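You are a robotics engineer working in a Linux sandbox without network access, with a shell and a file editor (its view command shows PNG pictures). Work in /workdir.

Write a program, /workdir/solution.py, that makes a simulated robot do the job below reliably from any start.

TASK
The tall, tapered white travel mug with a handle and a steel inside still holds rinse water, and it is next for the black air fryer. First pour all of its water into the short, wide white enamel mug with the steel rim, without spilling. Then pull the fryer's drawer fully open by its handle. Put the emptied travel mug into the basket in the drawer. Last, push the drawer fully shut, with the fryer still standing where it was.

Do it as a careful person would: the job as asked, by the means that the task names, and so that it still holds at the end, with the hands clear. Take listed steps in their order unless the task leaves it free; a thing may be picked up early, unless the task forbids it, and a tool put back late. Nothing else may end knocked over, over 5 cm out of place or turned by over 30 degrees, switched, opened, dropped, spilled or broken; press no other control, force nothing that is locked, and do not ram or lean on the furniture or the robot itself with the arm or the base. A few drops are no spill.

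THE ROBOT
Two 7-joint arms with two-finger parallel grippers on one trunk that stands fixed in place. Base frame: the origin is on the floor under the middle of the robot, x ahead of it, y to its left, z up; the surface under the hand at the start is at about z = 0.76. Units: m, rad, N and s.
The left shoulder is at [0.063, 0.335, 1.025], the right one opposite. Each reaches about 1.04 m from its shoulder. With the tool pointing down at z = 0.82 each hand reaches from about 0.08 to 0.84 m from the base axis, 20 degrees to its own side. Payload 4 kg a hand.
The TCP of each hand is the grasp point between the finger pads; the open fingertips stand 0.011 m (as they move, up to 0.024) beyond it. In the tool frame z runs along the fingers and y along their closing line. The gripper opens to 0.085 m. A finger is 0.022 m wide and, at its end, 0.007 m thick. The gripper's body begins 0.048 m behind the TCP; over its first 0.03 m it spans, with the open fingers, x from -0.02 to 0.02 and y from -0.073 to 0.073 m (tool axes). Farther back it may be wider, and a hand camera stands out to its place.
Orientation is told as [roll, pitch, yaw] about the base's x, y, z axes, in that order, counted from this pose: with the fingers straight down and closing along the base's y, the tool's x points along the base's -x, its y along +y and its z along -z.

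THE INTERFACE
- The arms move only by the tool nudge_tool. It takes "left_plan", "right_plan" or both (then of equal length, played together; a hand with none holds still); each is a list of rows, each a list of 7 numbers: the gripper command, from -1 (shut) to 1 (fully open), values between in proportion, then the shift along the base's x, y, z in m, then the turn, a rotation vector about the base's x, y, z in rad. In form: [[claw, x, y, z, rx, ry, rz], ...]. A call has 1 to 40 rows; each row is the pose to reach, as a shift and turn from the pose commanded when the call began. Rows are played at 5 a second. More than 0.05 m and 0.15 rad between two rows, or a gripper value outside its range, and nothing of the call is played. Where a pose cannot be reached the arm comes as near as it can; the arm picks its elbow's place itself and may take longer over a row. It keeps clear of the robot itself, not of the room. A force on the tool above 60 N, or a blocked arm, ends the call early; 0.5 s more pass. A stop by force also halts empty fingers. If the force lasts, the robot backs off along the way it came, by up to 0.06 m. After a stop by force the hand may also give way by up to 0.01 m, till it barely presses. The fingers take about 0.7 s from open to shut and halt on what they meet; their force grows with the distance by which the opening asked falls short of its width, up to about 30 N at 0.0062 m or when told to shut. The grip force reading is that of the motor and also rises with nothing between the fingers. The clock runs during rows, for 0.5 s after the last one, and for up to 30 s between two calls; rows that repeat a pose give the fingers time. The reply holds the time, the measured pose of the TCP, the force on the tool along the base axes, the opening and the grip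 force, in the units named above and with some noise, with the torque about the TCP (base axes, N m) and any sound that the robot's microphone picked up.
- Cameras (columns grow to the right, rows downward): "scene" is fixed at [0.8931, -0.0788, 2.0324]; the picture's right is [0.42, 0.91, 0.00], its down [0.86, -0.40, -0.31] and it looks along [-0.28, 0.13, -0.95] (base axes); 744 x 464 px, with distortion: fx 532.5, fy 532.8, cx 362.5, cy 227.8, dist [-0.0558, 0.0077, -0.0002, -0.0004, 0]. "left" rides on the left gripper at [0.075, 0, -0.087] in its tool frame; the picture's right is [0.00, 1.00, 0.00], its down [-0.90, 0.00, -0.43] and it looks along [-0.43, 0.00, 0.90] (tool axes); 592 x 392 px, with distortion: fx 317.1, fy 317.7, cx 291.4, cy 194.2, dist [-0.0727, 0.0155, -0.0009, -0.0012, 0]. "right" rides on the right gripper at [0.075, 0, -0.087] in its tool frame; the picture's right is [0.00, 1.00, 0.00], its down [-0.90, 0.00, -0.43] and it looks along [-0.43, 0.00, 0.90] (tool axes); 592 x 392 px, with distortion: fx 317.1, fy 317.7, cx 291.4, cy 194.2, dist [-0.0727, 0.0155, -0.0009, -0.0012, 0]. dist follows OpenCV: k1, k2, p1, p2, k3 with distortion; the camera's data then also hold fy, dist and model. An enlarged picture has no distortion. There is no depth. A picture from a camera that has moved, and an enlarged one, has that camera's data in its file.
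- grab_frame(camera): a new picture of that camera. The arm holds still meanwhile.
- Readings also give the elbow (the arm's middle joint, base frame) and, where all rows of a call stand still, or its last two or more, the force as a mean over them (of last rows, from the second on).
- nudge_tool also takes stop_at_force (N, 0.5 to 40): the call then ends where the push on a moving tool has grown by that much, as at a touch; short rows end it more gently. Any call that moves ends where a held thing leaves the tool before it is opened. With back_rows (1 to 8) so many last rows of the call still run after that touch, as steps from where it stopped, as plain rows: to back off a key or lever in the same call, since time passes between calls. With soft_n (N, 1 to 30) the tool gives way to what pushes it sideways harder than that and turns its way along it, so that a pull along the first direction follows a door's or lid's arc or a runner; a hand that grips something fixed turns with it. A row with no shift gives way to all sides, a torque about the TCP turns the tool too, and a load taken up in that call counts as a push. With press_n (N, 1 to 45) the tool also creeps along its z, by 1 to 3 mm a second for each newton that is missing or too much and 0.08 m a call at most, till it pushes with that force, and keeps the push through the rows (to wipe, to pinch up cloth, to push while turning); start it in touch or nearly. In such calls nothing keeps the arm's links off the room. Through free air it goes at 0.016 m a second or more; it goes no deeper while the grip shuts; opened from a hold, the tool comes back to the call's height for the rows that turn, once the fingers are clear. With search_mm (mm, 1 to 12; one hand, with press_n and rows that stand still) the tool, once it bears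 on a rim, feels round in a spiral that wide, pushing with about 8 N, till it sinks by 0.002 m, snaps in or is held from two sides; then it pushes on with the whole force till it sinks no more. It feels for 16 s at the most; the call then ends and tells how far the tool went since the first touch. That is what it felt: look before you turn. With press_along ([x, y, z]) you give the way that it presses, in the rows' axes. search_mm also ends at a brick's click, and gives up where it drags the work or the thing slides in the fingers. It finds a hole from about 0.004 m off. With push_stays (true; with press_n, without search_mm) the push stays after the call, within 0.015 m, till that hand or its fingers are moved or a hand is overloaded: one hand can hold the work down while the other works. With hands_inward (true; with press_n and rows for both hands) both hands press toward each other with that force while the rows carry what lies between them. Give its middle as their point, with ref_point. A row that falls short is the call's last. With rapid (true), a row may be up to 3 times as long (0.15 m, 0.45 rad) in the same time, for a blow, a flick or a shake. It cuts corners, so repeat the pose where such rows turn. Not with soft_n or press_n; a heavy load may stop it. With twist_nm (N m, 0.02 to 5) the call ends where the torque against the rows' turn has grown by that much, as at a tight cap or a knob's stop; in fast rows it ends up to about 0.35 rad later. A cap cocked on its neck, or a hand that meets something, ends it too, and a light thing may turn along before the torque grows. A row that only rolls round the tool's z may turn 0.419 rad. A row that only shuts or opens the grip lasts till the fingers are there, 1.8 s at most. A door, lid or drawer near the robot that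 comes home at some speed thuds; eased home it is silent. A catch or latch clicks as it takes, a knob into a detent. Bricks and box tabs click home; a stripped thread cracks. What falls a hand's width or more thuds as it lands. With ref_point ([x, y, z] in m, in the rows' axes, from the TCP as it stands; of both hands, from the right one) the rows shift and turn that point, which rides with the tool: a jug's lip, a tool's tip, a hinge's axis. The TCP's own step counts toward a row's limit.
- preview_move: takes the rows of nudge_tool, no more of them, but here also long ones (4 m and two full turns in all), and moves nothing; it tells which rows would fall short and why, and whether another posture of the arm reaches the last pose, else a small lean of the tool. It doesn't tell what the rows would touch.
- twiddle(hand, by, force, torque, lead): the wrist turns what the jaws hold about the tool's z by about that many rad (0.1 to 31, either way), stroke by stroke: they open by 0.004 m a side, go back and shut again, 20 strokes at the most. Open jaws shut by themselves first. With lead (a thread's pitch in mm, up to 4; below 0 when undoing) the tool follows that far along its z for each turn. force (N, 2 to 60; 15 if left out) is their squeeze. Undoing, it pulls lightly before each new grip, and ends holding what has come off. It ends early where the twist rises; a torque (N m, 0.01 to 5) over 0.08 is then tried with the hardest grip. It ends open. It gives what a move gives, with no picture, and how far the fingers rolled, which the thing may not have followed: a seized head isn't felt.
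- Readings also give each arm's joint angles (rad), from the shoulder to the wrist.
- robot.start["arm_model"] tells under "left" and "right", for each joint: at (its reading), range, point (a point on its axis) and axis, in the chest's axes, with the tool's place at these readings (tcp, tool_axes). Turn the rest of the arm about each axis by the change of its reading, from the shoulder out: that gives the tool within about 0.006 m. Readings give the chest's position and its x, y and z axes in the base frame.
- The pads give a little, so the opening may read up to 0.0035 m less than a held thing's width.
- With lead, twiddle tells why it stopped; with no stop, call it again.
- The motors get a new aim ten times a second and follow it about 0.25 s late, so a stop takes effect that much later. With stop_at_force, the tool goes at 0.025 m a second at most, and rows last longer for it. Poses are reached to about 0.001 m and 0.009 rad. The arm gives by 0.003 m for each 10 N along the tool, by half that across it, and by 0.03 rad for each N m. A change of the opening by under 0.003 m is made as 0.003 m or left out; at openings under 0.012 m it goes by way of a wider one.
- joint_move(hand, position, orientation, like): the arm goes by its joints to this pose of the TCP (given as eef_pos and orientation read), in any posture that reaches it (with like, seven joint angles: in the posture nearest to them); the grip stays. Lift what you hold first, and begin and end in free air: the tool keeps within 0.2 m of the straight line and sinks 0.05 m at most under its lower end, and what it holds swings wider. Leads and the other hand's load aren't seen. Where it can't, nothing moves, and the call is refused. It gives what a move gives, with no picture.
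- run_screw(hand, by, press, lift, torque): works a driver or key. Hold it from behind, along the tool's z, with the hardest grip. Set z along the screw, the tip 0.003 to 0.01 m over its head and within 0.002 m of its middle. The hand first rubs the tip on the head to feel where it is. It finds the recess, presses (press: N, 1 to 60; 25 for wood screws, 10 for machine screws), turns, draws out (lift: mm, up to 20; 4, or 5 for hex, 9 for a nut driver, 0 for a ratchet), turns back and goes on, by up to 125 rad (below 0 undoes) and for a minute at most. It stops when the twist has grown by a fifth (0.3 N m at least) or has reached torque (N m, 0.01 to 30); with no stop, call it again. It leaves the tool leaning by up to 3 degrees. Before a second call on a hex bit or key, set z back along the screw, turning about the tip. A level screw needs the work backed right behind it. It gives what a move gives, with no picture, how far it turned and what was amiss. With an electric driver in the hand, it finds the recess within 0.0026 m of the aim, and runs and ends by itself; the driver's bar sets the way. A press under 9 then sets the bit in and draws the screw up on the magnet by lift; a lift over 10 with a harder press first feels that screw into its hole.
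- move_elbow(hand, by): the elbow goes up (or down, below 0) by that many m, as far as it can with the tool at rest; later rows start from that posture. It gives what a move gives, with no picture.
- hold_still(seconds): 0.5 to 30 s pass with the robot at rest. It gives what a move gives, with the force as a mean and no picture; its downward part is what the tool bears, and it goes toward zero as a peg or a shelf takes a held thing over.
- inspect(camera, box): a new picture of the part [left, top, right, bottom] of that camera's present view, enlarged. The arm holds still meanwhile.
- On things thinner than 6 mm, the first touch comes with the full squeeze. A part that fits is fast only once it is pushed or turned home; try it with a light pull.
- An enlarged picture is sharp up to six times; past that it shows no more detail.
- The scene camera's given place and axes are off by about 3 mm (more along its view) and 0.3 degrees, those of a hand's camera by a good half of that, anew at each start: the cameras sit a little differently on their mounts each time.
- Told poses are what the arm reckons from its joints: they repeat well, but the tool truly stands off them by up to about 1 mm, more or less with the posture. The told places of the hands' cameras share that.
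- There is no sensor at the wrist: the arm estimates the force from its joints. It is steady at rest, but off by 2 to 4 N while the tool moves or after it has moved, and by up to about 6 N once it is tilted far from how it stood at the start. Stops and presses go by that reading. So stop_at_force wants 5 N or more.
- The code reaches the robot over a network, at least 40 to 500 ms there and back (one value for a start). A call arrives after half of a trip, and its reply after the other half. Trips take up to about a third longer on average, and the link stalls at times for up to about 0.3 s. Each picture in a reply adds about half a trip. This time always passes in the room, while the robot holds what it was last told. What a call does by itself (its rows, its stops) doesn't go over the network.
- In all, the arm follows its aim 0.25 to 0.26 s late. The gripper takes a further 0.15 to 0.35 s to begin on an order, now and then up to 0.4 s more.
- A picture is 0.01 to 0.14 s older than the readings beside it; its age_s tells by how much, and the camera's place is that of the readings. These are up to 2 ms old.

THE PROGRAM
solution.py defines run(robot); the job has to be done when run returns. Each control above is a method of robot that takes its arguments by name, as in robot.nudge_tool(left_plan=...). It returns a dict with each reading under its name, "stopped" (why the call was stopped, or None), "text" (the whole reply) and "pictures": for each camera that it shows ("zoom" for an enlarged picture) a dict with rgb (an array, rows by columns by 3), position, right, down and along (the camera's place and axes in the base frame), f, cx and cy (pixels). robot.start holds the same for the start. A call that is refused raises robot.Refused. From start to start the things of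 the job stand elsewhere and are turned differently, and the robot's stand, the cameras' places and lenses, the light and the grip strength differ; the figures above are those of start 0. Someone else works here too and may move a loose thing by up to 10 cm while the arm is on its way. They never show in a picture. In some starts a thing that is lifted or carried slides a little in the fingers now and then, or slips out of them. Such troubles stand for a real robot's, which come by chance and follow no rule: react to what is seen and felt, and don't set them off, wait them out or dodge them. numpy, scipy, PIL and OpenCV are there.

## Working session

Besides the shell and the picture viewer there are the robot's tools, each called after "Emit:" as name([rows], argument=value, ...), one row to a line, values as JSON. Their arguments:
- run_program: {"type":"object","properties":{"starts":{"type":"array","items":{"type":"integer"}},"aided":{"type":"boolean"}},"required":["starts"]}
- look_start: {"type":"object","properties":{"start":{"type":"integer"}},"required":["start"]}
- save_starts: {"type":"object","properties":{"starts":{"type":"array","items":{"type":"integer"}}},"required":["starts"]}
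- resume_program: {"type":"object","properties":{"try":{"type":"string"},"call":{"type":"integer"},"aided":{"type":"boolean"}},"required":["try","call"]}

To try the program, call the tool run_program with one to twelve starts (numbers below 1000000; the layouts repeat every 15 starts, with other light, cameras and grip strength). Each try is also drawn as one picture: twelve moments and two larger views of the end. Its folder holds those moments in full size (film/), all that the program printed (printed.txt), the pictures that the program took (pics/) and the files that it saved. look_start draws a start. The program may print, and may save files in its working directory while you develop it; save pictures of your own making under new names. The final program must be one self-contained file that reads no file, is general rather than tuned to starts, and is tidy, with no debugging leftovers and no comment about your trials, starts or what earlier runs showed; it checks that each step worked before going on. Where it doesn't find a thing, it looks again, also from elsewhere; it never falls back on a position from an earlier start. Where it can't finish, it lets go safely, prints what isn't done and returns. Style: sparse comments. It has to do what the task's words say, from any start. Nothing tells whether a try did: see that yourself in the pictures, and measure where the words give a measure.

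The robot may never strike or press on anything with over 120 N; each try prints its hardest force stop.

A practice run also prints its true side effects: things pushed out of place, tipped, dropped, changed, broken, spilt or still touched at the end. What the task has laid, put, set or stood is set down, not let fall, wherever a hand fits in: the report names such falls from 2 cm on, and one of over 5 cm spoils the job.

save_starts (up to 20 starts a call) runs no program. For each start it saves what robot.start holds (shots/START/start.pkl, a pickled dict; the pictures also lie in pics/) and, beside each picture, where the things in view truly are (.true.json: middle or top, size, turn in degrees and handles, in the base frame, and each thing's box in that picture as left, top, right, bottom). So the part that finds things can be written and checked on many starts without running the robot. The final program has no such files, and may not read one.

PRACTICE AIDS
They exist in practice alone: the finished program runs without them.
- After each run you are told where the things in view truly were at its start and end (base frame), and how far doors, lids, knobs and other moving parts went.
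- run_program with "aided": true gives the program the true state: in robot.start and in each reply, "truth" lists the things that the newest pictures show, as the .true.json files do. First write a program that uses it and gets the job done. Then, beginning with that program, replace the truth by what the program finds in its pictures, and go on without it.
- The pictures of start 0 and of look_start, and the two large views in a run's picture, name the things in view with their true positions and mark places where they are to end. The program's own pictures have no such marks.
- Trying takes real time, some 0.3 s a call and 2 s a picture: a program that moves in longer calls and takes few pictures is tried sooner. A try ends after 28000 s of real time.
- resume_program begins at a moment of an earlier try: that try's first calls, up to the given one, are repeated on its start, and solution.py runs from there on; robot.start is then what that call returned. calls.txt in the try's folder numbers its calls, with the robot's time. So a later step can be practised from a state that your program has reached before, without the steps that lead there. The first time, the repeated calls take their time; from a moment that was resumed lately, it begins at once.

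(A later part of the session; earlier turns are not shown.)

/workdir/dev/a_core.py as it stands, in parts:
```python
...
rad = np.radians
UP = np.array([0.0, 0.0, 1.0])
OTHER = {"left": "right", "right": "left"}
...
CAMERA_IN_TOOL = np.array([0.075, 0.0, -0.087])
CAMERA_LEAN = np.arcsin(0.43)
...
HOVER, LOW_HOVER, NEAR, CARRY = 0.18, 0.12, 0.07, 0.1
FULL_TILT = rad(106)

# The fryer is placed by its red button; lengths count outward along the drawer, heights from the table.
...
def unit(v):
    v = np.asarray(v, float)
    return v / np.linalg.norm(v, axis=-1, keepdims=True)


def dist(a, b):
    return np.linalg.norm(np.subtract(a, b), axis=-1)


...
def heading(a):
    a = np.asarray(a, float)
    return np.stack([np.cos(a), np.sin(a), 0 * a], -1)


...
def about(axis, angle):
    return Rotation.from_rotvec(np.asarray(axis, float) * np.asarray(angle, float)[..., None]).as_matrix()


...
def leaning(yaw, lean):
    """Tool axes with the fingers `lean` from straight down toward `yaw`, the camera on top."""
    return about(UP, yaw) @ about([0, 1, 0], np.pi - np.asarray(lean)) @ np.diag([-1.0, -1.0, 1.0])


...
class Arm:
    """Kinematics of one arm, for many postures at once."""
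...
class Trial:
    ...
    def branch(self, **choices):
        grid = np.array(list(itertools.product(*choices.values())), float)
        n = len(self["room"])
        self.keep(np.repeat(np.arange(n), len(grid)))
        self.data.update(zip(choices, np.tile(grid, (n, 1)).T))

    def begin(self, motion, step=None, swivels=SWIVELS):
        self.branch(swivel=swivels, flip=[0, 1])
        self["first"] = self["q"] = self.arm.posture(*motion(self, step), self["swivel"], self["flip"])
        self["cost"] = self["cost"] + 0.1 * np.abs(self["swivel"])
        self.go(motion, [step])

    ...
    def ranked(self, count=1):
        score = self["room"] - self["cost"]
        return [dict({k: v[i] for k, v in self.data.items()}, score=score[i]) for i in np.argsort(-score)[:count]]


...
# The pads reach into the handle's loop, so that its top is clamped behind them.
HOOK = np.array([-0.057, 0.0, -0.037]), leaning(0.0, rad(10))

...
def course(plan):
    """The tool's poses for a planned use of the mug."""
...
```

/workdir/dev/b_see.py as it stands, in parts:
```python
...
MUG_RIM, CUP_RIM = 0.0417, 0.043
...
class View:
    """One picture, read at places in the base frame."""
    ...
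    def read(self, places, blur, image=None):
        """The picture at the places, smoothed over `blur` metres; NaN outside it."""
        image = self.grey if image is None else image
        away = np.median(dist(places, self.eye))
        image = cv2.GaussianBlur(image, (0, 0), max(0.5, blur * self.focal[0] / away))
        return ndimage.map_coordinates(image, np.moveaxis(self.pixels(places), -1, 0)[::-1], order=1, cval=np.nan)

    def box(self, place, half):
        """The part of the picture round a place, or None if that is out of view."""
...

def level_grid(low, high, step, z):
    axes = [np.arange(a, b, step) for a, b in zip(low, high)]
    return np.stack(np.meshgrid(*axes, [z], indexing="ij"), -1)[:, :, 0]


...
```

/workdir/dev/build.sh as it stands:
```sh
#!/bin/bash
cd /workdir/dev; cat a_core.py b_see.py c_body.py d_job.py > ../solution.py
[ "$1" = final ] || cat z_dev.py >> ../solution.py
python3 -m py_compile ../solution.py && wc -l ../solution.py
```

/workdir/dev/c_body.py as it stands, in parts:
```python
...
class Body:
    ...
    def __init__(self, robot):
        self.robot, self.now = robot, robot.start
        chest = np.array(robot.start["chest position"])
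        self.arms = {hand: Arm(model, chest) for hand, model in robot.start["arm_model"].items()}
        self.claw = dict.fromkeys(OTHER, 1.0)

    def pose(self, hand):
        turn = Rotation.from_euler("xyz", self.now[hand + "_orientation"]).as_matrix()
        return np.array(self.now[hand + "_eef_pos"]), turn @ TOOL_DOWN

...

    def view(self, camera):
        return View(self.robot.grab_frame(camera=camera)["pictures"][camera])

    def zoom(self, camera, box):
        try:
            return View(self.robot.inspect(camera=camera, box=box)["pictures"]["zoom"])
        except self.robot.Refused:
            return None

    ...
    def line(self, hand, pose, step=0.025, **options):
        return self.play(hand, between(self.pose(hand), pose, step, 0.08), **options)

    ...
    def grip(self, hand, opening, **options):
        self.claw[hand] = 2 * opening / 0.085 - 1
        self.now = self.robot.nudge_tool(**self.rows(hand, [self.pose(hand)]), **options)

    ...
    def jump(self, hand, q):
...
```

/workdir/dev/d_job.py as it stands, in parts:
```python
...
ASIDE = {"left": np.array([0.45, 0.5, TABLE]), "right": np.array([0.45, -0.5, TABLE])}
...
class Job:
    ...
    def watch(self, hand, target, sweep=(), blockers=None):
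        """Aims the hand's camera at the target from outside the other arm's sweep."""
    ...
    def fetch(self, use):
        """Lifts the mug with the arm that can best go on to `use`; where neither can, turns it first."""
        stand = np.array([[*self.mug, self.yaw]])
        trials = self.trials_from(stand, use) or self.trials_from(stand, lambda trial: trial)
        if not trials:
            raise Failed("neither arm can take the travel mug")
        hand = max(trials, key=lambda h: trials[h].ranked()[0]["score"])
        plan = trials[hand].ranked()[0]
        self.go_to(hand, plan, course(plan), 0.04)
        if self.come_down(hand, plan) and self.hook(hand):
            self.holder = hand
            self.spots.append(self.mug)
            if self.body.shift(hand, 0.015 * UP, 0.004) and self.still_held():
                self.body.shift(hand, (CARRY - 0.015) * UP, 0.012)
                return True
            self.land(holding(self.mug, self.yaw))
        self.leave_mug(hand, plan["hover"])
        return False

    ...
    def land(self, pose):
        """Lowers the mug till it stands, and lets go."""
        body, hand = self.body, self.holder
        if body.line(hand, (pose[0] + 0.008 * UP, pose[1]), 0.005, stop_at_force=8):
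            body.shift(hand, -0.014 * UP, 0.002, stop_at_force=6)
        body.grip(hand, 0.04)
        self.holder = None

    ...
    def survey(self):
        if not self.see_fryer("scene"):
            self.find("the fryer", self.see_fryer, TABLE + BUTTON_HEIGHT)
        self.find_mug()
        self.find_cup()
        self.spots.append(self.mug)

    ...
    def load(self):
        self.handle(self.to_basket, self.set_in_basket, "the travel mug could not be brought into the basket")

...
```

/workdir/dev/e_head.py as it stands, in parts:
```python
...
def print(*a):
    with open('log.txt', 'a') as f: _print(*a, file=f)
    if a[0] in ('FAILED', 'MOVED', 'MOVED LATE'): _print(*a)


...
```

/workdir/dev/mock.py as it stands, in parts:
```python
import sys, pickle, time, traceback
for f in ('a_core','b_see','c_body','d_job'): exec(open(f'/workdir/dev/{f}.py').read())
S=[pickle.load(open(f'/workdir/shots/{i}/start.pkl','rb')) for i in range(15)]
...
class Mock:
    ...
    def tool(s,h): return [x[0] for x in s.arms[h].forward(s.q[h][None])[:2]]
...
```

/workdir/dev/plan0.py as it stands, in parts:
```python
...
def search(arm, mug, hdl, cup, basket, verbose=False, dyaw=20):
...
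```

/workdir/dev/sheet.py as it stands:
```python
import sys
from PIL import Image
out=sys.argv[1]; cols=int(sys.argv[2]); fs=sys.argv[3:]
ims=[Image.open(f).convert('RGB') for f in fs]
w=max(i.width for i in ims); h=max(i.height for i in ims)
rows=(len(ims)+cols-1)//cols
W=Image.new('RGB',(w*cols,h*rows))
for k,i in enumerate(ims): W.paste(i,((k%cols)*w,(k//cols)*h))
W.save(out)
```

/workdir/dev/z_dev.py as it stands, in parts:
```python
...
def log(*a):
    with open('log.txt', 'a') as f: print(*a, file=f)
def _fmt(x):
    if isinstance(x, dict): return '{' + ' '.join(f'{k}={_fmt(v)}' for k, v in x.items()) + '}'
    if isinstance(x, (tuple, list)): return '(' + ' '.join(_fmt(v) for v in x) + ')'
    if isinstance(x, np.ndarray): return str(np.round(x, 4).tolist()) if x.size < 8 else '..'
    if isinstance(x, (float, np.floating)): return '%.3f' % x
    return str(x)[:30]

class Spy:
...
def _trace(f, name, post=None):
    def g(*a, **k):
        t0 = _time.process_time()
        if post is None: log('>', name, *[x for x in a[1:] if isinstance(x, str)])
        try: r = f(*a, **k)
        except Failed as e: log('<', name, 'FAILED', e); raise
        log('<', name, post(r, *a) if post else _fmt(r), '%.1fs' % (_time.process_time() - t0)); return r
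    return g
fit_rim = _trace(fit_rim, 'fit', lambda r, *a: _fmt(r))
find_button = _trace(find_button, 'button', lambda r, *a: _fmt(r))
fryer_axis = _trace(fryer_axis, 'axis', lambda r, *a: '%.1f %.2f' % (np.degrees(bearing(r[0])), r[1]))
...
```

```bash
cd /workdir && for s in 12 3 8; do echo == 013 $s; grep -h "^IN" runs/013_start$s/*.txt | cut -c4-80 | awk '{printf "%s | ", $0} END {print ""}' | cut -c1-1200; done; cat runs/018_start10/pics/130_right.json | head -c 700; ls runs/018_start10/pics | tail -40 | tr '\n' ' '; ls runs/013_start8/pics | head -30 | tr '\n' ' '; python3 - <<'EOF'
import json,glob
t=json.load(open(glob.glob('/workdir/shots/0/pics/*scene*.true.json')[0]))
t=t if isinstance(t,list) else t.get('things',t)
for x in t:
    if 'mug' in x['name']: print(x)
print([(x['name'],x.get('centre')) for x in t if x.get('centre') and x['centre'][0]<.72 and abs(x['centre'][1])<.75])
EOF
```

```text
== 013 12
plan right 139.99999999999994 0.7510193513188168 -59.99999999999999 | jump True | approach True | open 11.6 [-6. 16.  2.] 110.0 0 w 0.0851 0.1 z 0.82 | shut 13.8 [-7. 16.  2.] 110.0 0 w 0.0813 27.2 z 0.82 | lift 15.3 [-7. 16.  2.] 110.0 1 w 0.0813 26.4 z 0.84 | lift 16.6 [-7. 17.  2.] 110.0 1 w 0.0813 26.6 z 0.86 | lift 18.8 [ -7.  12. -45.] 114.0 4 w 0.0832 26.7 z 0.879 | lift 20.2 [ -6.  14. -51.] 114.0 3 w 0.0835 26.8 z 0.901 | lift 21.6 [ -6.  14. -51.] 114.0 3 w 0.0835 26.3 z 0.92 | lift 23.1 [ -6.  13. -51.] 114.0 3 w 0.0835 26.8 z 0.94 | carry 25.4 [ -7.  14. -50.] 114.0 3 w 0.0835 26.5 z 0.939 | carry 27.7 [ -6.  14. -51.] 114.0 3 w 0.0835 26.9 z 0.941 | carry 30.0 [ -5.  14. -51.] 114.0 3 w 0.0835 27.1 z 0.939 | carry 32.3 [ -6.  13. -51.] 114.0 3 w 0.0835 26.9 z 0.94 | carry 34.8 [ -6.  14. -50.] 115.0 3 w 0.0835 26.9 z 0.94 | carry 37.1 [ -6.  14.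 -51.] 114.0 3 w 0.0835 26.9 z 0.94 | carry 39.4 [ -6.  13. -51.] 114.0 3 w 0.0835 26.4 z 0.94 | carry 41.7 [ -6.  14. -51.] 114.0 3 w 0.0835 26.9 z 0.941 | down 46.9 [ -8.  15. -41.] 114.0 0 w 0.0851 0.1 z 0.862 | 
== 013 3
plan left -106.99999999999996 1.0 20.0 | jump True | approach True | open 13.5 [ -1. -17.   1.] -92.0 0 w 0.0853 0.0 z 0.821 | shut 17.2 [ -1. -19.   1.] -91.0 0 w 0.082 33.4 z 0.821 | lift 20.1 [ -1. -19.   1.] -92.0 1 w 0.082 33.3 z 0.84 | lift 22.5 [ -1. -19.   1.] -92.0 1 w 0.082 33.7 z 0.86 | lift 24.6 [ -1. -18.   1.] -92.0 1 w 0.082 33.4 z 0.88 | lift 26.9 [ -2. -19.   2.] -92.0 1 w 0.082 33.4 z 0.899 | lift 29.4 [ -2. -18.   2.] -92.0 0 w 0.082 33.8 z 0.92 | lift 31.6 [ -1. -18.   1.] -92.0 1 w 0.082 33.7 z 0.94 | carry 34.7 [ -2. -18.   1.] -92.0 1 w 0.082 33.7 z 0.94 | carry 37.9 [ -1. -18.   2.] -92.0 0 w 0.082 33.4 z 0.94 | carry 41.1 [ -1. -18.   1.] -92.0 0 w 0.082 33.6 z 0.94 | carry 44.1 [ -1. -18.   1.] -92.0 1 w 0.082 33.8 z 0.94 | carry 47.4 [ -2. -18.   1.] -92.0 1 w 0.082 33.2 z 0.94 | carry 50.7 [ -1. -18.   1.] -92.0 1 w 0.082 33.7 z 0.94 | carry 53.9 [ -1. -19.   2.] -92.0 1 w 0.082 33.2 z 0.94 | carry 56.9 [ -1. -18.   2.] -92.0 0 w 0.082 33.6 z 0.94 | down 66.0 [ -1. -18.   2.] -92.0 0 w 0.0853 0.0 z 0.82 | 
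== 013 8
plan right -2.0000000000000027 0.17981687087308962 -40.0 | jump True | approach True | open 23.5 [15.  9.  2.] 29.0 0 w 0.0853 0.1 z 0.82 | shut 26.3 [17.  8.  2.] 28.0 0 w 0.0809 34.6 z 0.82 | lift 28.0 [16.  9.  2.] 29.0 0 w 0.0809 35.2 z 0.84 | lift 30.8 [ 13.   6. -37.] 24.0 5 w 0.083 34.0 z 0.86 | lift 32.4 [ 13.   6. -37.] 24.0 4 w 0.083 33.7 z 0.88 | lift 33.9 [ 13.   5. -38.] 24.0 4 w 0.083 33.6 z 0.901 | lift 35.3 [ 13.   5. -38.] 24.0 5 w 0.083 33.1 z 0.92 | lift 36.9 [ 13.   6. -37.] 24.0 5 w 0.083 34.8 z 0.94 | carry 39.2 [ 13.   6. -37.] 25.0 4 w 0.083 34.3 z 0.94 | carry 41.5 [ 14.   5. -37.] 25.0 4 w 0.083 33.6 z 0.94 | carry 43.9 [ 13.   6. -37.] 25.0 5 w 0.083 33.6 z 0.94 | carry 46.2 [ 13.   5. -37.] 25.0 5 w 0.083 33.6 z 0.941 | carry 48.5 [ 14.   6. -37.] 24.0 5 w 0.083 33.7 z 0.94 | carry 50.9 [ 13.   6. -37.] 25.0 5 w 0.083 33.7 z 0.941 | carry 53.2 [ 13.   6. -37.] 24.0 5 w 0.083 34.0 z 0.939 | carry 55.6 [ 13.   5. -37.] 25.0 5 w 0.083 33.4 z 0.941 | down 60.8 [ 15.   7. -39.] 24.0 1 w 0.0853 0.1 z 0.861 | 
{"position": [0.5115, 0.1773, 1.1236], "right": [0.8354, -0.5497, -0.0017], "down": [-0.5293, -0.8052, 0.2671], "along": [-0.1482, -0.2222, -0.9636], "f": 317.1, "cx": 291.4, "cy": 194.2, "fy": 317.7, "dist": [-0.0727, 0.0155, -0.0009, -0.0012, 0], "model": "radial", "age_s": 0.082}160_right.json 160_right.png 161_zoom.json 161_zoom.png 164_left.json 164_left.png 165_zoom.json 165_zoom.png 166_zoom.json 166_zoom.png 169_right.json 169_right.png 173_left.json 173_left.png 176_left.json 176_left.png 177_zoom.json 177_zoom.png 178_zoom.json 178_zoom.png 182_right.json 182_right.png 183_zoom.json 183_zoom.png 186_right.json 186_right.png 189_left.json 189_left.png 193_left.json 193_left.png 194_zoom.json 194_zoom.png 195_zoom.json 195_zoom.png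 198_right.json 198_right.png 199_zoom.json 199_zoom.png 200_zoom.json 200_zoom.png 000_left.json 000_left.png 000_right.json 000_right.png 000_scene.json 000_scene.png 001_scene.json 001_scene.png 006_right.json 006_right.png 009_scene.json 009_scene.png 010_right.json 010_right.png 012_scene.json 012_scene.png 013_right.json 013_right.png 015_scene.json 015_scene.png 017_scene.json 017_scene.png 019_scene.json 019_scene.png 021_scene.json 021_scene.png 023_scene.json 023_scene.png 025_scene.json 025_scene.png {'name': 'travel mug', 'centre': [0.369, 0.175, 0.822], 'size': [0.119, 0.084, 0.124], 'yaw': 158.0, 'tilt': 0, 'foot_top_z': [0.76, 0.884], 'box': [350, 128, 387, 184]}
{'name': 'enamel mug', 'centre': [0.341, -0.292, 0.799], 'size': [0.112, 0.083, 0.078], 'yaw': -171.0, 'tilt': 0, 'foot_top_z': [0.76, 0.838], 'box': [170, 203, 213, 249]}
[('travel mug', [0.369, 0.175, 0.822]), ('enamel mug', [0.341, -0.292, 0.799])]
```

```bash
cd /workdir && cat > dev/e12.py <<'EOF'

import pickle
def run(robot):
    job = Job(Spy(robot)); b = job.body; job.survey()
    t = [t for t in robot.start['truth'] if t['name'] == 'travel mug'][0]; print(t, job.mug, job.yaw)
    job.watch('right', ASIDE['right'] - [0.1, 0.1, 0])
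    hand = 'left'; out = []
    for side in (1, -1):
        trial = job.trial(hand, target=job.mug - 0.06 * UP)
        trial.branch(around=[job.yaw + side * np.pi / 2], slant=rad([70, 60]), away=[0.3, 0.35], roll=rad([0, 60, -60]))
        trial['cost'] = -trial['slant']
        try: trial.begin(watching)
        except Failed: continue
        plan = trial.ranked()[0]
        b.line(hand, (b.pose(hand)[0], b.pose(hand)[1]))
        if not b.jump(hand, plan['q']): continue
        v = b.view(hand)
        r = robot.inspect(camera=hand, box=v.box(job.mug - 0.06 * UP, 0.1))
        out.append((r['pictures']['zoom'], r.get('truth')))
        break
    pickle.dump((out, t), open('side.pkl', 'wb'))
EOF
cat dev/a_core.py dev/b_see.py dev/c_body.py dev/d_job.py dev/z_dev.py dev/e12.py > solution.py
```

```text
(no output)
```

Emit:
run_program(starts=[8], aided=true)

```text
start 8: the program ran to its end; ended at 20 s after 12 calls; force stops 0; side effects: none; picture: runs/020_start8/film.png
truly, at the start (base frame, m): travel mug middle [0.423, 0.128, 0.822], turned 28.0 degrees; enamel mug middle [0.269, -0.244, 0.799], turned 153.0 degrees; air fryer drawer middle [0.803, 0.156, 0.864], slid to 0.0 (shut 0.0, open 0.235)
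truly, at the end (base frame, m): travel mug middle [0.423, 0.128, 0.822], turned 28.0 degrees; enamel mug middle [0.269, -0.244, 0.799], turned 153.0 degrees; air fryer drawer middle [0.803, 0.156, 0.864], slid to 0.0 (shut 0.0, open 0.235); tumbler transfer paper middle [0.366, -0.701, 0.836], its own corners [[0.38, -0.733, 0.76], [0.402, -0.7, 0.763], [0.405, -0.706, 0.913], [0.379, -0.733, 0.909]], 3% lying open; tape dispenser middle [0.634, 0.488, 0.801], turned 43.0 degrees; steel tumbler middle [0.361, -0.698, 0.826], turned -82.0 degrees; tape drum middle [0.647, 0.5, 0.825], turned to -0.0 degrees (shut 0.0, open 360.0); narrow heat tape roll middle [0.645, 0.502, 0.824], turned 43.0 degrees; transfer sheet box middle [0.704, 0.391, 0.783], turned 43.0 degrees; tumbler lid middle [0.592, -0.012, 0.768], turned -70.0 degrees; oven glove middle [0.342, 0.671, 0.774], turned -86.0 degrees
truly, parts that move: air fryer drawer slides from 0 (shut) to 235 (open) mm: 0 at the start, 0 to 0 on the way, 0 at the end; tape drum turns from 0 (shut) to 360 (open) degrees: -0 at the start, -0 to -0 on the way, -0 at the end
{'name': 'travel mug', 'centre': [0.423, 0.128, 0.822], 'size': [0.119, 0.084, 0.124], 'yaw': 28.0, 'tilt': 0, 'foot_top_z': [0.76, 0.884]} [0.40854817 0.12008593 0.884     ] -2.652900463031381
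```

```bash
cd /workdir && cat > dev/t_prof.py <<'EOF'
import pickle
for f in ('a_core','b_see'): exec(open(f'/workdir/dev/{f}.py').read())
out,t=pickle.load(open('/workdir/runs/020_start8/side.pkl','rb'))
v=View(out[0][0]); print(v.eye,v.axes,v.rgb.shape)
base=np.array(t['centre'])-.0175*heading(rad(t['yaw'])); base[2]=.76
h=heading(rad(t['yaw']))
r=np.arange(-.06,.09,.0002); z=np.arange(.14,-.02,-.0002)
P=base+r[None,:,None]*h+z[:,None,None]*UP
im=np.stack([v.read(P,0.0001,v.rgb[...,c]) for c in range(3)],-1); im=np.nan_to_num(im).clip(0,255).astype(np.uint8).copy()
for x in np.arange(-.06,.09,.01): cv2.line(im,(int((x+.06)/.0002),0),(int((x+.06)/.0002),800),(255,0,0) if abs(x)<1e-6 else (0,160,0),1); cv2.putText(im,'%d'%round(x*1000),(int((x+.06)/.0002)+2,12),0,.4,(255,0,0))
for x in np.arange(-.01,.14,.01): cv2.line(im,(0,int((.14-x)/.0002)),(750,int((.14-x)/.0002)),(0,160,0),1); cv2.putText(im,'%d'%round(x*1000),(2,int((.14-x)/.0002)-2),0,.4,(255,0,0))
cv2.imwrite('/tmp/s.png',im[...,::-1])
EOF
python3 dev/t_prof.py
```

```text
[0.2874 0.3509 0.9745] [[-0.6467  0.1453 -0.7488]
 [ 0.6439  0.6305 -0.4336]
 [ 0.409  -0.7625 -0.5013]] (393, 592, 3)
```

View /tmp/s.png

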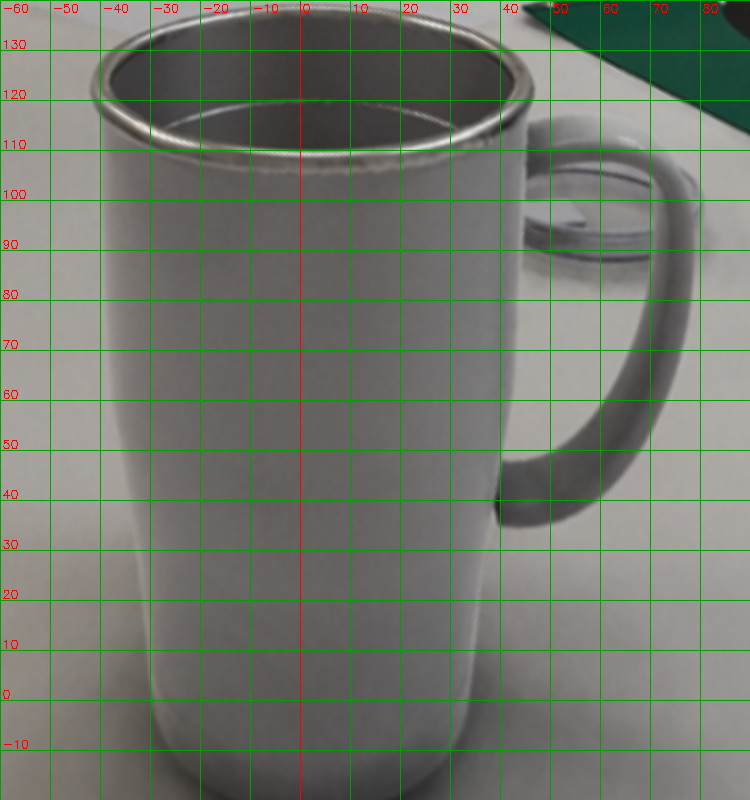

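```bash
cd /workdir && ls runs/018_start11/pics | grep -v json | head -14 | tr '\n' ' '; python3 dev/sheet.py /tmp/s.png 2 $(ls runs/018_start11/pics/*left.png | sed -n '3,4p') shots/3/pics/000_left.png shots/7/pics/000_right.png; python3 - <<'EOF'
import pickle
for f in ('a_core',): exec(open(f'/workdir/dev/{f}.py').read())
st=pickle.load(open('/workdir/shots/0/start.pkl','rb'))
a=Arm(st['arm_model']['left'],np.array(st['chest position'])); print(a.upper,a.fore,a.hand,a.range)
EOF
```

```text
000_left.png 000_right.png 000_scene.png 001_scene.png 002_left.png 003_zoom.png 004_left.png 005_zoom.png 006_zoom.png 014_left.png 015_zoom.png 018_left.png 019_zoom.png 024_left.png 0.42072977495289643 0.3143142833861574 0.3095000716752354 [[-3.05433  3.05433]
 [-2.19911  2.19911]
 [-3.05433  3.05433]
 [ 0.03491  2.53073]
 [-3.05433  3.05433]
 [-2.04204  2.04204]
 [-3.05433  3.05433]]
```

View /tmp/s.png

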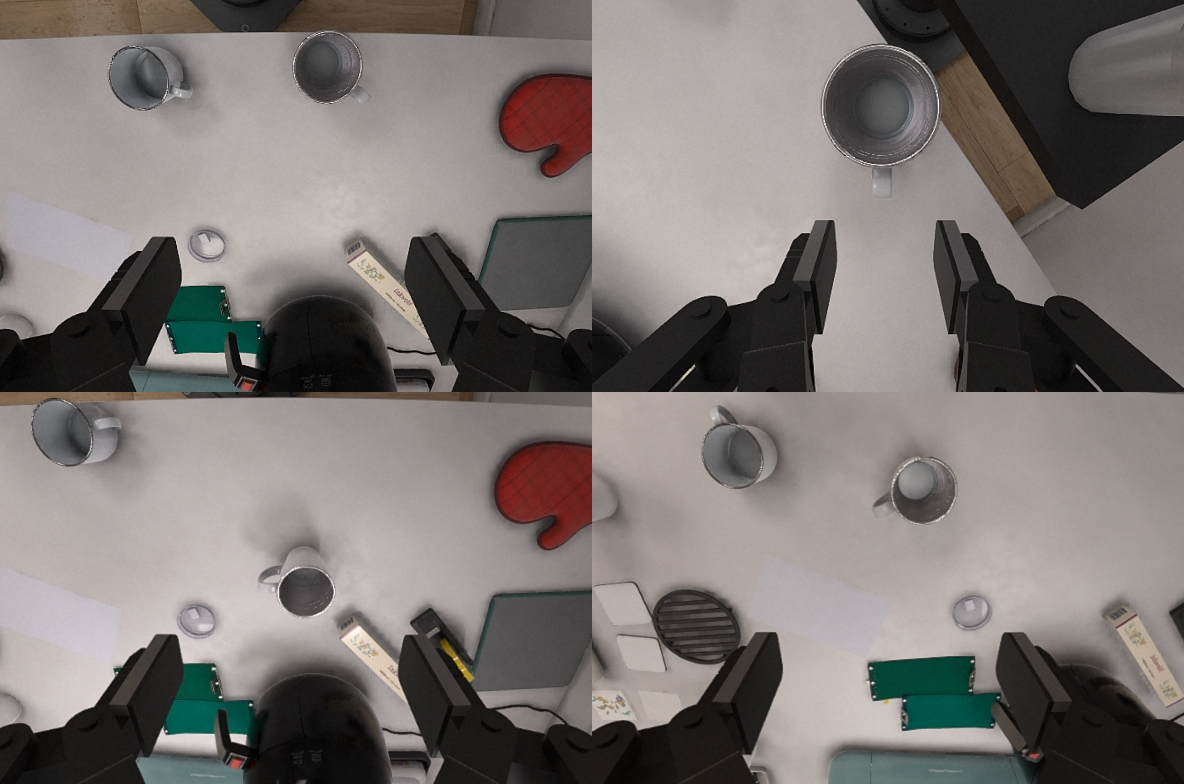

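```bash
cd /workdir && grep -h "^IN" runs/014_start1/*.txt; cat > dev/t_cal.py <<'EOF'
import glob,json,re,pickle
for f in ('a_core','b_see'): exec(open(f'/workdir/dev/{f}.py').read())
def load(p):
    d=json.load(open(p[:-3]+'json')); d['rgb']=cv2.imread(p)[...,::-1]; return View(d)
def tips(view, opening):
    cam=about([0,1,0],-CAMERA_LEAN)@np.array([[0,-1,0],[1,0,0],[0,0,1]])   # columns right, down, along in tool axes
    R=view.axes.T@cam.T; p=view.eye-R@CAMERA_IN_TOOL
    out=[]
    for side in (-1,1):
        z=np.interp(opening,[.04,.07,.085],[.0215,.0155,.011])
        g=np.arange(-.014,.014,.0001)
        X,Y=np.meshgrid(-g,g,indexing='ij')
        P=p+np.stack([.011+X,side*(opening/2+Y),z+0*X],-1)@R.T
        im=np.exp(view.read(P,.0001))
        out.append(im)
    return out
if __name__=='__main__':
    ims=[]
    for i in range(10):
        for h in ('left','right'): ims+=tips(load(f'/workdir/shots/{i}/pics/000_{h}.png'),.085)
    ims=[cv2.resize(np.nan_to_num(i),(140,140)) for i in ims]
    cv2.imwrite('/tmp/s.png',np.vstack([np.hstack(ims[k:k+8]) for k in range(0,40,8)]))
EOF
python3 dev/t_cal.py
```

```text
IN 0 0.055 0.089 True w 0.0122 0.0122 moved 0.0014 z 0.842 tilt 1
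IN 0 0.055 0.086 True w 0.013 0.013 moved 0.0014 z 0.837 tilt 5
IN 0 0.055 0.092 True w 0.0133 0.0137 moved 0.001 z 0.839 tilt 6
IN 0 0.058 0.089 True w 0.013 0.013 moved 0.0014 z 0.84 tilt 4
IN 0 0.053 0.089 True w 0.013 0.0122 moved 0.003 z 0.841 tilt 2
IN 10 0.057 0.089 True w 0.013 0.013 moved 0.001 z 0.842 tilt 0
IN 10 0.057 0.086 True w 0.013 0.013 moved 0.0 z 0.842 tilt 0
IN 10 0.06 0.086 True w 0.013 0.013 moved 0.0022 z 0.84 tilt 0
IN 20 0.06 0.086 True w 0.0144 0.0144 moved 0.001 z 0.843 tilt 1
IN 20 0.06 0.082 True w 0.0148 0.0148 moved 0.002 z 0.843 tilt 1
IN 20 0.063 0.082 True w 0.0166 0.0158 moved 0.0 z 0.831 tilt 13
IN 30 0.063 0.078 True w 0.0158 0.0158 moved 0.0 z 0.832 tilt 11
IN 30 0.063 0.074 True w 0.0166 0.0166 moved 0.0003 z 0.831 tilt 14
IN 40 0.066 0.072 True w 0.0166 0.0166 moved 0.0003 z 0.831 tilt 15[ WARN:0@1.063] global loadsave.cpp:1063 imwrite_ Unsupported depth image for selected encoder is fallbacked to CV_8U.
```

View /tmp/s.png

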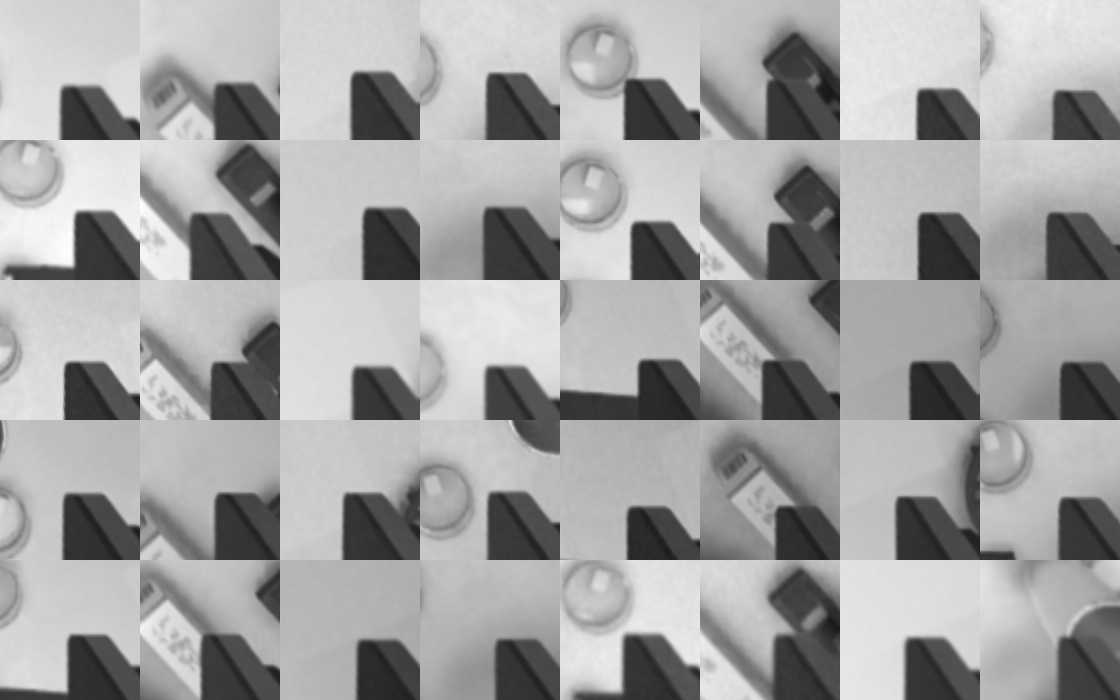

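```bash
cd /workdir && ls runs/017_start1/pics | head -12 | tr '\n' ' '; cat > dev/t_cal.py <<'EOF'
import glob,json,re,pickle
for f in ('a_core','b_see'): exec(open(f'/workdir/dev/{f}.py').read())
def load(p):
    d=json.load(open(p[:-3]+'json')); d['rgb']=cv2.imread(p)[...,::-1]; return View(d)
def tool_of(view):
    cam=about([0,1,0],-CAMERA_LEAN)@np.array([[0,-1,0],[1,0,0],[0,0,1]])
    R=view.axes.T@cam.T; return view.eye-R@CAMERA_IN_TOOL,R
TZ=[0.0227,0.011]; TY=0.0
def mount_error(view, tool, opening):
    p, R = tool
    span = np.arange(-0.015, 0.015, 0.0001)
    A, b = np.zeros((3, 3)), np.zeros(3); Q=[]
    for side in (-1, 1):
        corner = np.array([0.011, side * (opening / 2+TY), np.interp(opening, [0.04, 0.085], TZ)])
        grid = corner + np.stack(np.meshgrid(-span, side * span, [0.0], indexing="ij"), -1)[:, :, 0]
        light = np.exp(view.read(p + grid @ R.T, 0.0003))
        back, outward = np.gradient(-light)
        top = ndimage.uniform_filter1d(back, 41, axis=1, origin=-20)
        flank = ndimage.uniform_filter1d(outward, 41, axis=0, origin=-20)
        dark = np.roll(light, (-15, -15), (0, 1))
        score = np.sqrt(np.maximum(top, 0) * np.maximum(flank, 0))
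        score = (score*(dark<np.median(light[:100])*.7))[50:250,50:250]
        i, j = np.add(np.unravel_index(score.argmax(), score.shape),50)
        ray = unit(grid[i, j] - CAMERA_IN_TOOL)
        across = np.eye(3) - np.outer(ray, ray)
        A, b = A + across, b + across @ (corner - CAMERA_IN_TOOL)
        Q.append((min(top[i,j],flank[i,j])/dark[i,j], grid[i,j]-corner))
    return np.linalg.solve(A, b), min(q[0] for q in Q), (Q[0][1][0]-Q[1][1][0])
if __name__=='__main__':
    np.set_printoptions(precision=1,suppress=True,linewidth=200)
    E=[]
    for f in sorted(glob.glob('/workdir/shots/*/pics/000_[lr]*.png')):
        v=load(f); e,q,sk=mount_error(v,tool_of(v),.085); E.append([*e*1000,q*100,sk*1000])
    E=np.array(E); print(len(E),E.mean(0),np.median(E,0),E.std(0)); print(E[np.argsort(E[:,3])[:8]])
    for d in sorted(glob.glob('/workdir/runs/01[678]_start*')):
        L=open(d+'/log.txt').read()
        calls=re.findall(r'# \d+ grab (\w+) ?(.*)',L); pics=[f for f in sorted(glob.glob(d+'/pics/*.png')) if 'zoom' not in f and '000_' not in f]
        for (cam,tr),f in zip(calls,pics):
            if cam=='scene' or cam not in f: continue
            v=load(f); p,R=tool_of(v); m=re.search(r't (\[.*?\])',tr)
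            if not m: continue
            t=np.array(eval(m.group(1)))
            if abs(t[2]-.884)>.0005 or not .905<p[2]<.925 or dist(p[:2],t[:2])>.065: continue
            v0=load(d+f'/pics/000_{cam}.png'); e0,q0,_=mount_error(v0,tool_of(v0),.085); e,q,_=mount_error(v,(p,R),.04)
            out=[]
            for ee in (0*e,e0,e):
                v.eye=p+R@(CAMERA_IN_TOOL+ee); r=fit_rim(v,t,MUG_RIM); x=unit(R[:,0]*[1,1,0])
                out.append(np.array([(r['place']-t)@x,(r['place']-t)@R[:,1],r['beyond']])*1000)
            print(d[-11:],cam[0],e0*1000,e*1000,'%.2f %.2f'%(q0,q),*out)
EOF
python3 dev/t_cal.py
```

```text
000_left.json 000_left.png 000_right.json 000_right.png 000_scene.json 000_scene.png 001_scene.json 001_scene.png 002_left.json 002_left.png 003_zoom.json 003_zoom.png 30 [ 1.6 -0.2  0.2 17.8  0. ] [ 1.8 -0.5  0.2 19.   0. ] [1.5 1.2 2.1 4.5 0.3]
[[ 3.4 -0.2 -2.4  6.9  0.5]
 [ 2.7  0.7 -2.8 10.9  0. ]
 [ 2.7  2.4 -3.7 11.   0. ]
 [ 1.  -1.3  0.7 11.1 -0.3]
 [ 1.3  1.3  2.8 11.3 -0.4]
 [ 3.6 -1.5 -1.2 11.9 -0.4]
 [ 1.3 -1.1 -0.8 14.5  0. ]
 [ 1.8 -1.6  2.4 14.9  0.1]]
/016_start0 r [ 0.9  0.5 -0.8] [-0.2  0.5  1.1] 0.23 0.15 [-0.2  0.3  0.2] [ 0.6  0.8 -0.8] [-0.1  0.8  1.2]
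/016_start0 l [ 3.6 -1.5 -1.2] [ 4.2 -1.4 -2.2] 0.12 0.13 [-3.2  2.1  0.7] [-0.   0.6 -0.8] [ 0.6  0.5 -2.4]
/017_start1 l [ 3.4 -0.2 -2.4] [ 3.8 -0.2 -3.7] 0.07 0.16 [-2.8 -0.9  0.5] [ 0.3 -1.  -2.4] [ 0.5 -0.9 -3.8]
/017_start1 l [ 3.4 -0.2 -2.4] [ 2.1 -0.3 -0.8] 0.07 0.19 [-2.6 -0.7  0.6] [ 0.5 -0.9 -2.6] [-0.7 -1.  -0.7]
/017_start2 l [ 2.7  2.4 -3.7] [ 2.1  2.6 -2.8] 0.11 0.19 [ 1.  -1.4  2.1] [ 2.9  1.  -2. ] [ 2.5  1.1 -1. ]
/017_start2 l [ 2.7  2.4 -3.7] [ 2.   2.4 -2.2] 0.11 0.18 [ 1.  -2.5  2.1] [ 2.9 -0.1 -2.1] [ 2.5 -0.1 -0.5]
/017_start3 l [ 2.7  0.4 -0.5] [ 2.6  0.4 -0.8] 0.19 0.20 [-1.1 -0.6 -1.3] [ 1.4 -0.2 -2.3] [ 1.3 -0.2 -2.6]
/017_start3 l [ 2.7  0.4 -0.5] [1.6 0.3 0.8] 0.19 0.16 [-1.  -1.5 -1.6] [ 1.5 -1.1 -2.5] [ 0.7 -1.2 -1.1]
/017_start4 r [ 3.6  0.7 -0.6] [ 3.8  0.7 -1.1] 0.20 0.13 [-3.2 -0.7  1.6] [0.2 0.1 0.5] [ 0.2  0.1 -0. ]
/017_start4 l [ 2.9 -0.7 -1.2] [ 2.6 -0.7 -0.8] 0.21 0.23 [-2.5  1.  -0.6] [ 0.2  0.4 -2.1] [-0.2  0.5 -1.4]
/017_start5 r [ 0.6 -1.1  2.3] [ 1.  -1.   1.9] 0.21 0.25 [-1.1  2.5 -2.9] [-0.   1.6 -0.7] [ 0.2  1.5 -1.4]
/017_start5 l [ 2.   1.7 -0.1] [1.  1.6 1.1] 0.21 0.21 [-0.8 -1.6 -2.1] [ 1.   0.2 -2.7] [ 0.4 -0.  -1.3]
/017_start6 r [ 1.8 -0.5 -2.2] [ 1.4 -0.4 -1.7] 0.22 0.21 [-1.9  0.6  1.3] [-0.6  0.1 -1.2] [-0.9  0.2 -0.3]
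/017_start6 l [ 0.9 -1.2 -0.5] [ 0.7 -1.2 -0. ] 0.22 0.18 [ 0.   3.3 -0.5] [ 0.9  2.1 -1.3] [ 0.7  2.1 -0.7]
/017_start7 r [ 2.1 -2.4 -1.3] [ 2.5 -2.3 -2.2] 0.22 0.21 [-1.6  3.1  0.8] [ 0.2  0.6 -0.9] [ 0.4  0.6 -1.8]
/017_start7 l [ 2.8 -0.9  0.6] [ 2.  -0.9  1.6] 0.21 0.24 [-1.6 -1.2 -2.8] [ 1.2 -2.1 -2.6] [ 0.7 -2.1 -1.6]
018_start10 l [1.3 1.3 2.8] [0.4 1.3 4. ] 0.11 0.20 [-1.9 -2.3 -1.7] [-0.2 -1.   0.8] [-0.9 -1.   2. ]
018_start10 r [ 1.8 -1.6  2.4] [ 1.6 -1.5  2.4] 0.15 0.17 [-1.6  1.1 -2.6] [ 0.7 -0.5 -0.6] [ 0.4 -0.4 -0.5]
018_start11 l [-1.9 -0.5  2.8] [-1.8 -0.5  1.9] 0.24 0.24 [ 3.8 -1.4 -5.1] [ 2.5 -2.  -2. ] [ 2.4 -2.  -2.9]
018_start11 l [-1.9 -0.5  2.8] [-1.8 -0.5  1.9] 0.24 0.25 [ 3.9 -1.3 -5.5] [ 2.6 -1.8 -2.4] [ 2.6 -1.8 -3.3]
018_start11 l [-1.9 -0.5  2.8] [-1.8 -0.5  1.9] 0.24 0.26 [ 4.  -1.3 -5.4] [ 2.7 -1.9 -2.2] [ 2.6 -1.9 -3.3]
018_start11 l [-1.9 -0.5  2.8] [-1.8 -0.5  1.9] 0.24 0.24 [ 3.9 -1.7 -5.6] [ 2.6 -2.2 -2.5] [ 2.6 -2.2 -3.5]
018_start11 l [-1.9 -0.5  2.8] [-1.8 -0.5  1.9] 0.24 0.25 [ 3.8 -1.5 -5.4] [ 2.5 -2.  -2.3] [ 2.4 -2.  -3.3]
018_start11 l [-1.9 -0.5  2.8] [-1.8 -0.5  1.9] 0.24 0.24 [ 3.8 -1.6 -5.5] [ 2.5 -2.1 -2.4] [ 2.4 -2.1 -3.3]
/018_start8 l [ 2.7  0.7 -2.8] [ 1.7  0.7 -1.7] 0.11 0.20 [-2.7 -0.5  1.5] [-0.4  0.2 -1.7] [-1.2  0.2 -0.3]
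/018_start8 l [ 2.7  0.7 -2.8] [ 1.7  0.7 -1.7] 0.11 0.20 [-1.8  0.1  2.2] [ 0.2  0.8 -1.1] [-0.5  0.8  0.4]
/018_start9 r [ 1.  -1.3  0.7] [-0.4 -1.3  2.7] 0.11 0.12 [ 0.9  0.4 -1.8] [ 1.9 -1.  -1.4] [ 0.9 -1.   0.6]
/018_start9 r [ 1.  -1.3  0.7] [ 0.9 -1.3  0.5] 0.11 0.13 [ 1.1  2.9 -1.8] [ 2.2  1.6 -1.3] [ 2.   1.6 -1.4]
```

```bash
cd /workdir/dev && python3 - <<'EOF'
a=open('a_core.py').read()
a=a.replace("HOOK = np.array([-0.057, 0.0, -0.037]), leaning(0.0, rad(10))","HOOK = np.array([-0.056, 0.0, -0.037]), leaning(0.0, rad(10))")
a=a.replace("FULL_TILT = rad(106)","FULL_TILT = rad(106)\nWIDE, ROUND_STRAP = 0.085, 0.048")
open('a_core.py','w').write(a)
b=open('b_see.py').read()
b=b.replace('''def level_grid(''','''def mount_error(view, tool):
    """How far a hand's camera sits from its told place, in tool axes, judged by the open fingertips."""
    span = np.arange(-0.015, 0.015, 0.0001)
    A, b, shifts = np.zeros((3, 3)), np.zeros(3), []
    for side in (-1, 1):
        corner = np.array([0.011, side * WIDE / 2, 0.011])
        grid = corner + np.stack(np.meshgrid(-span, side * span, [0.0], indexing="ij"), -1)[:, :, 0]
        light = np.exp(view.read(tool[0] + grid @ tool[1].T, 0.0003))
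        edges = [ndimage.uniform_filter1d(slope, 41, axis, origin=-20).clip(0)
                 for slope, axis in zip(np.gradient(-light), (1, 0))]
        dark = np.roll(light, (-15, -15), (0, 1)) < 0.7 * np.median(light[:100])
        score = (edges[0] * edges[1] * dark)[50:250, 50:250]
        seen = grid[50:250, 50:250].reshape(-1, 3)[score.argmax()]
        ray = unit(seen - CAMERA_IN_TOOL)
        across = np.eye(3) - np.outer(ray, ray)
        A, b = A + across, b + across @ (corner - CAMERA_IN_TOOL)
        shifts.append(seen - corner)
    error = np.linalg.solve(A, b)
    return error if abs(shifts[0][0] - shifts[1][0]) < 0.0012 and np.linalg.norm(error) < 0.009 else np.zeros(3)


def level_grid(''')
open('b_see.py','w').write(b)
c=open('c_body.py').read()
c=c.replace('''        self.claw = dict.fromkeys(OTHER, 1.0)
''','''        self.claw = dict.fromkeys(OTHER, 1.0)
        self.mount = {hand: mount_error(View(robot.start["pictures"][hand]), self.pose(hand)) for hand in OTHER}
''')
c=c.replace('''    def view(self, camera):
        return View(self.robot.grab_frame(camera=camera)["pictures"][camera])
''','''    def placed(self, camera, picture):
        view = View(picture)
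        if camera in self.mount:
            view.eye += self.pose(camera)[1] @ self.mount[camera]
        return view

    def view(self, camera):
        return self.placed(camera, self.robot.grab_frame(camera=camera)["pictures"][camera])
''')
c=c.replace('''return View(self.robot.inspect(camera=camera, box=box)["pictures"]["zoom"])''','''return self.placed(camera, self.robot.inspect(camera=camera, box=box)["pictures"]["zoom"])''')
c=c.replace("2 * opening / 0.085 - 1","2 * opening / WIDE - 1")
open('c_body.py','w').write(c)
d=open('d_job.py').read()
d=d.replace("course(plan), 0.04)","course(plan), ROUND_STRAP)").replace("body.grip(hand, 0.04)","body.grip(hand, ROUND_STRAP)")
open('d_job.py','w').write(d)
z=open('z_dev.py').read()
z=z.replace("find_button = _trace","mount_error = _trace(mount_error, 'mount', lambda r, *a: _fmt(r))\nfind_button = _trace")
open('z_dev.py','w').write(z)
EOF
grep -n "0\.04)" d_job.py; ./build.sh
```

```text
1143 ../solution.py
```

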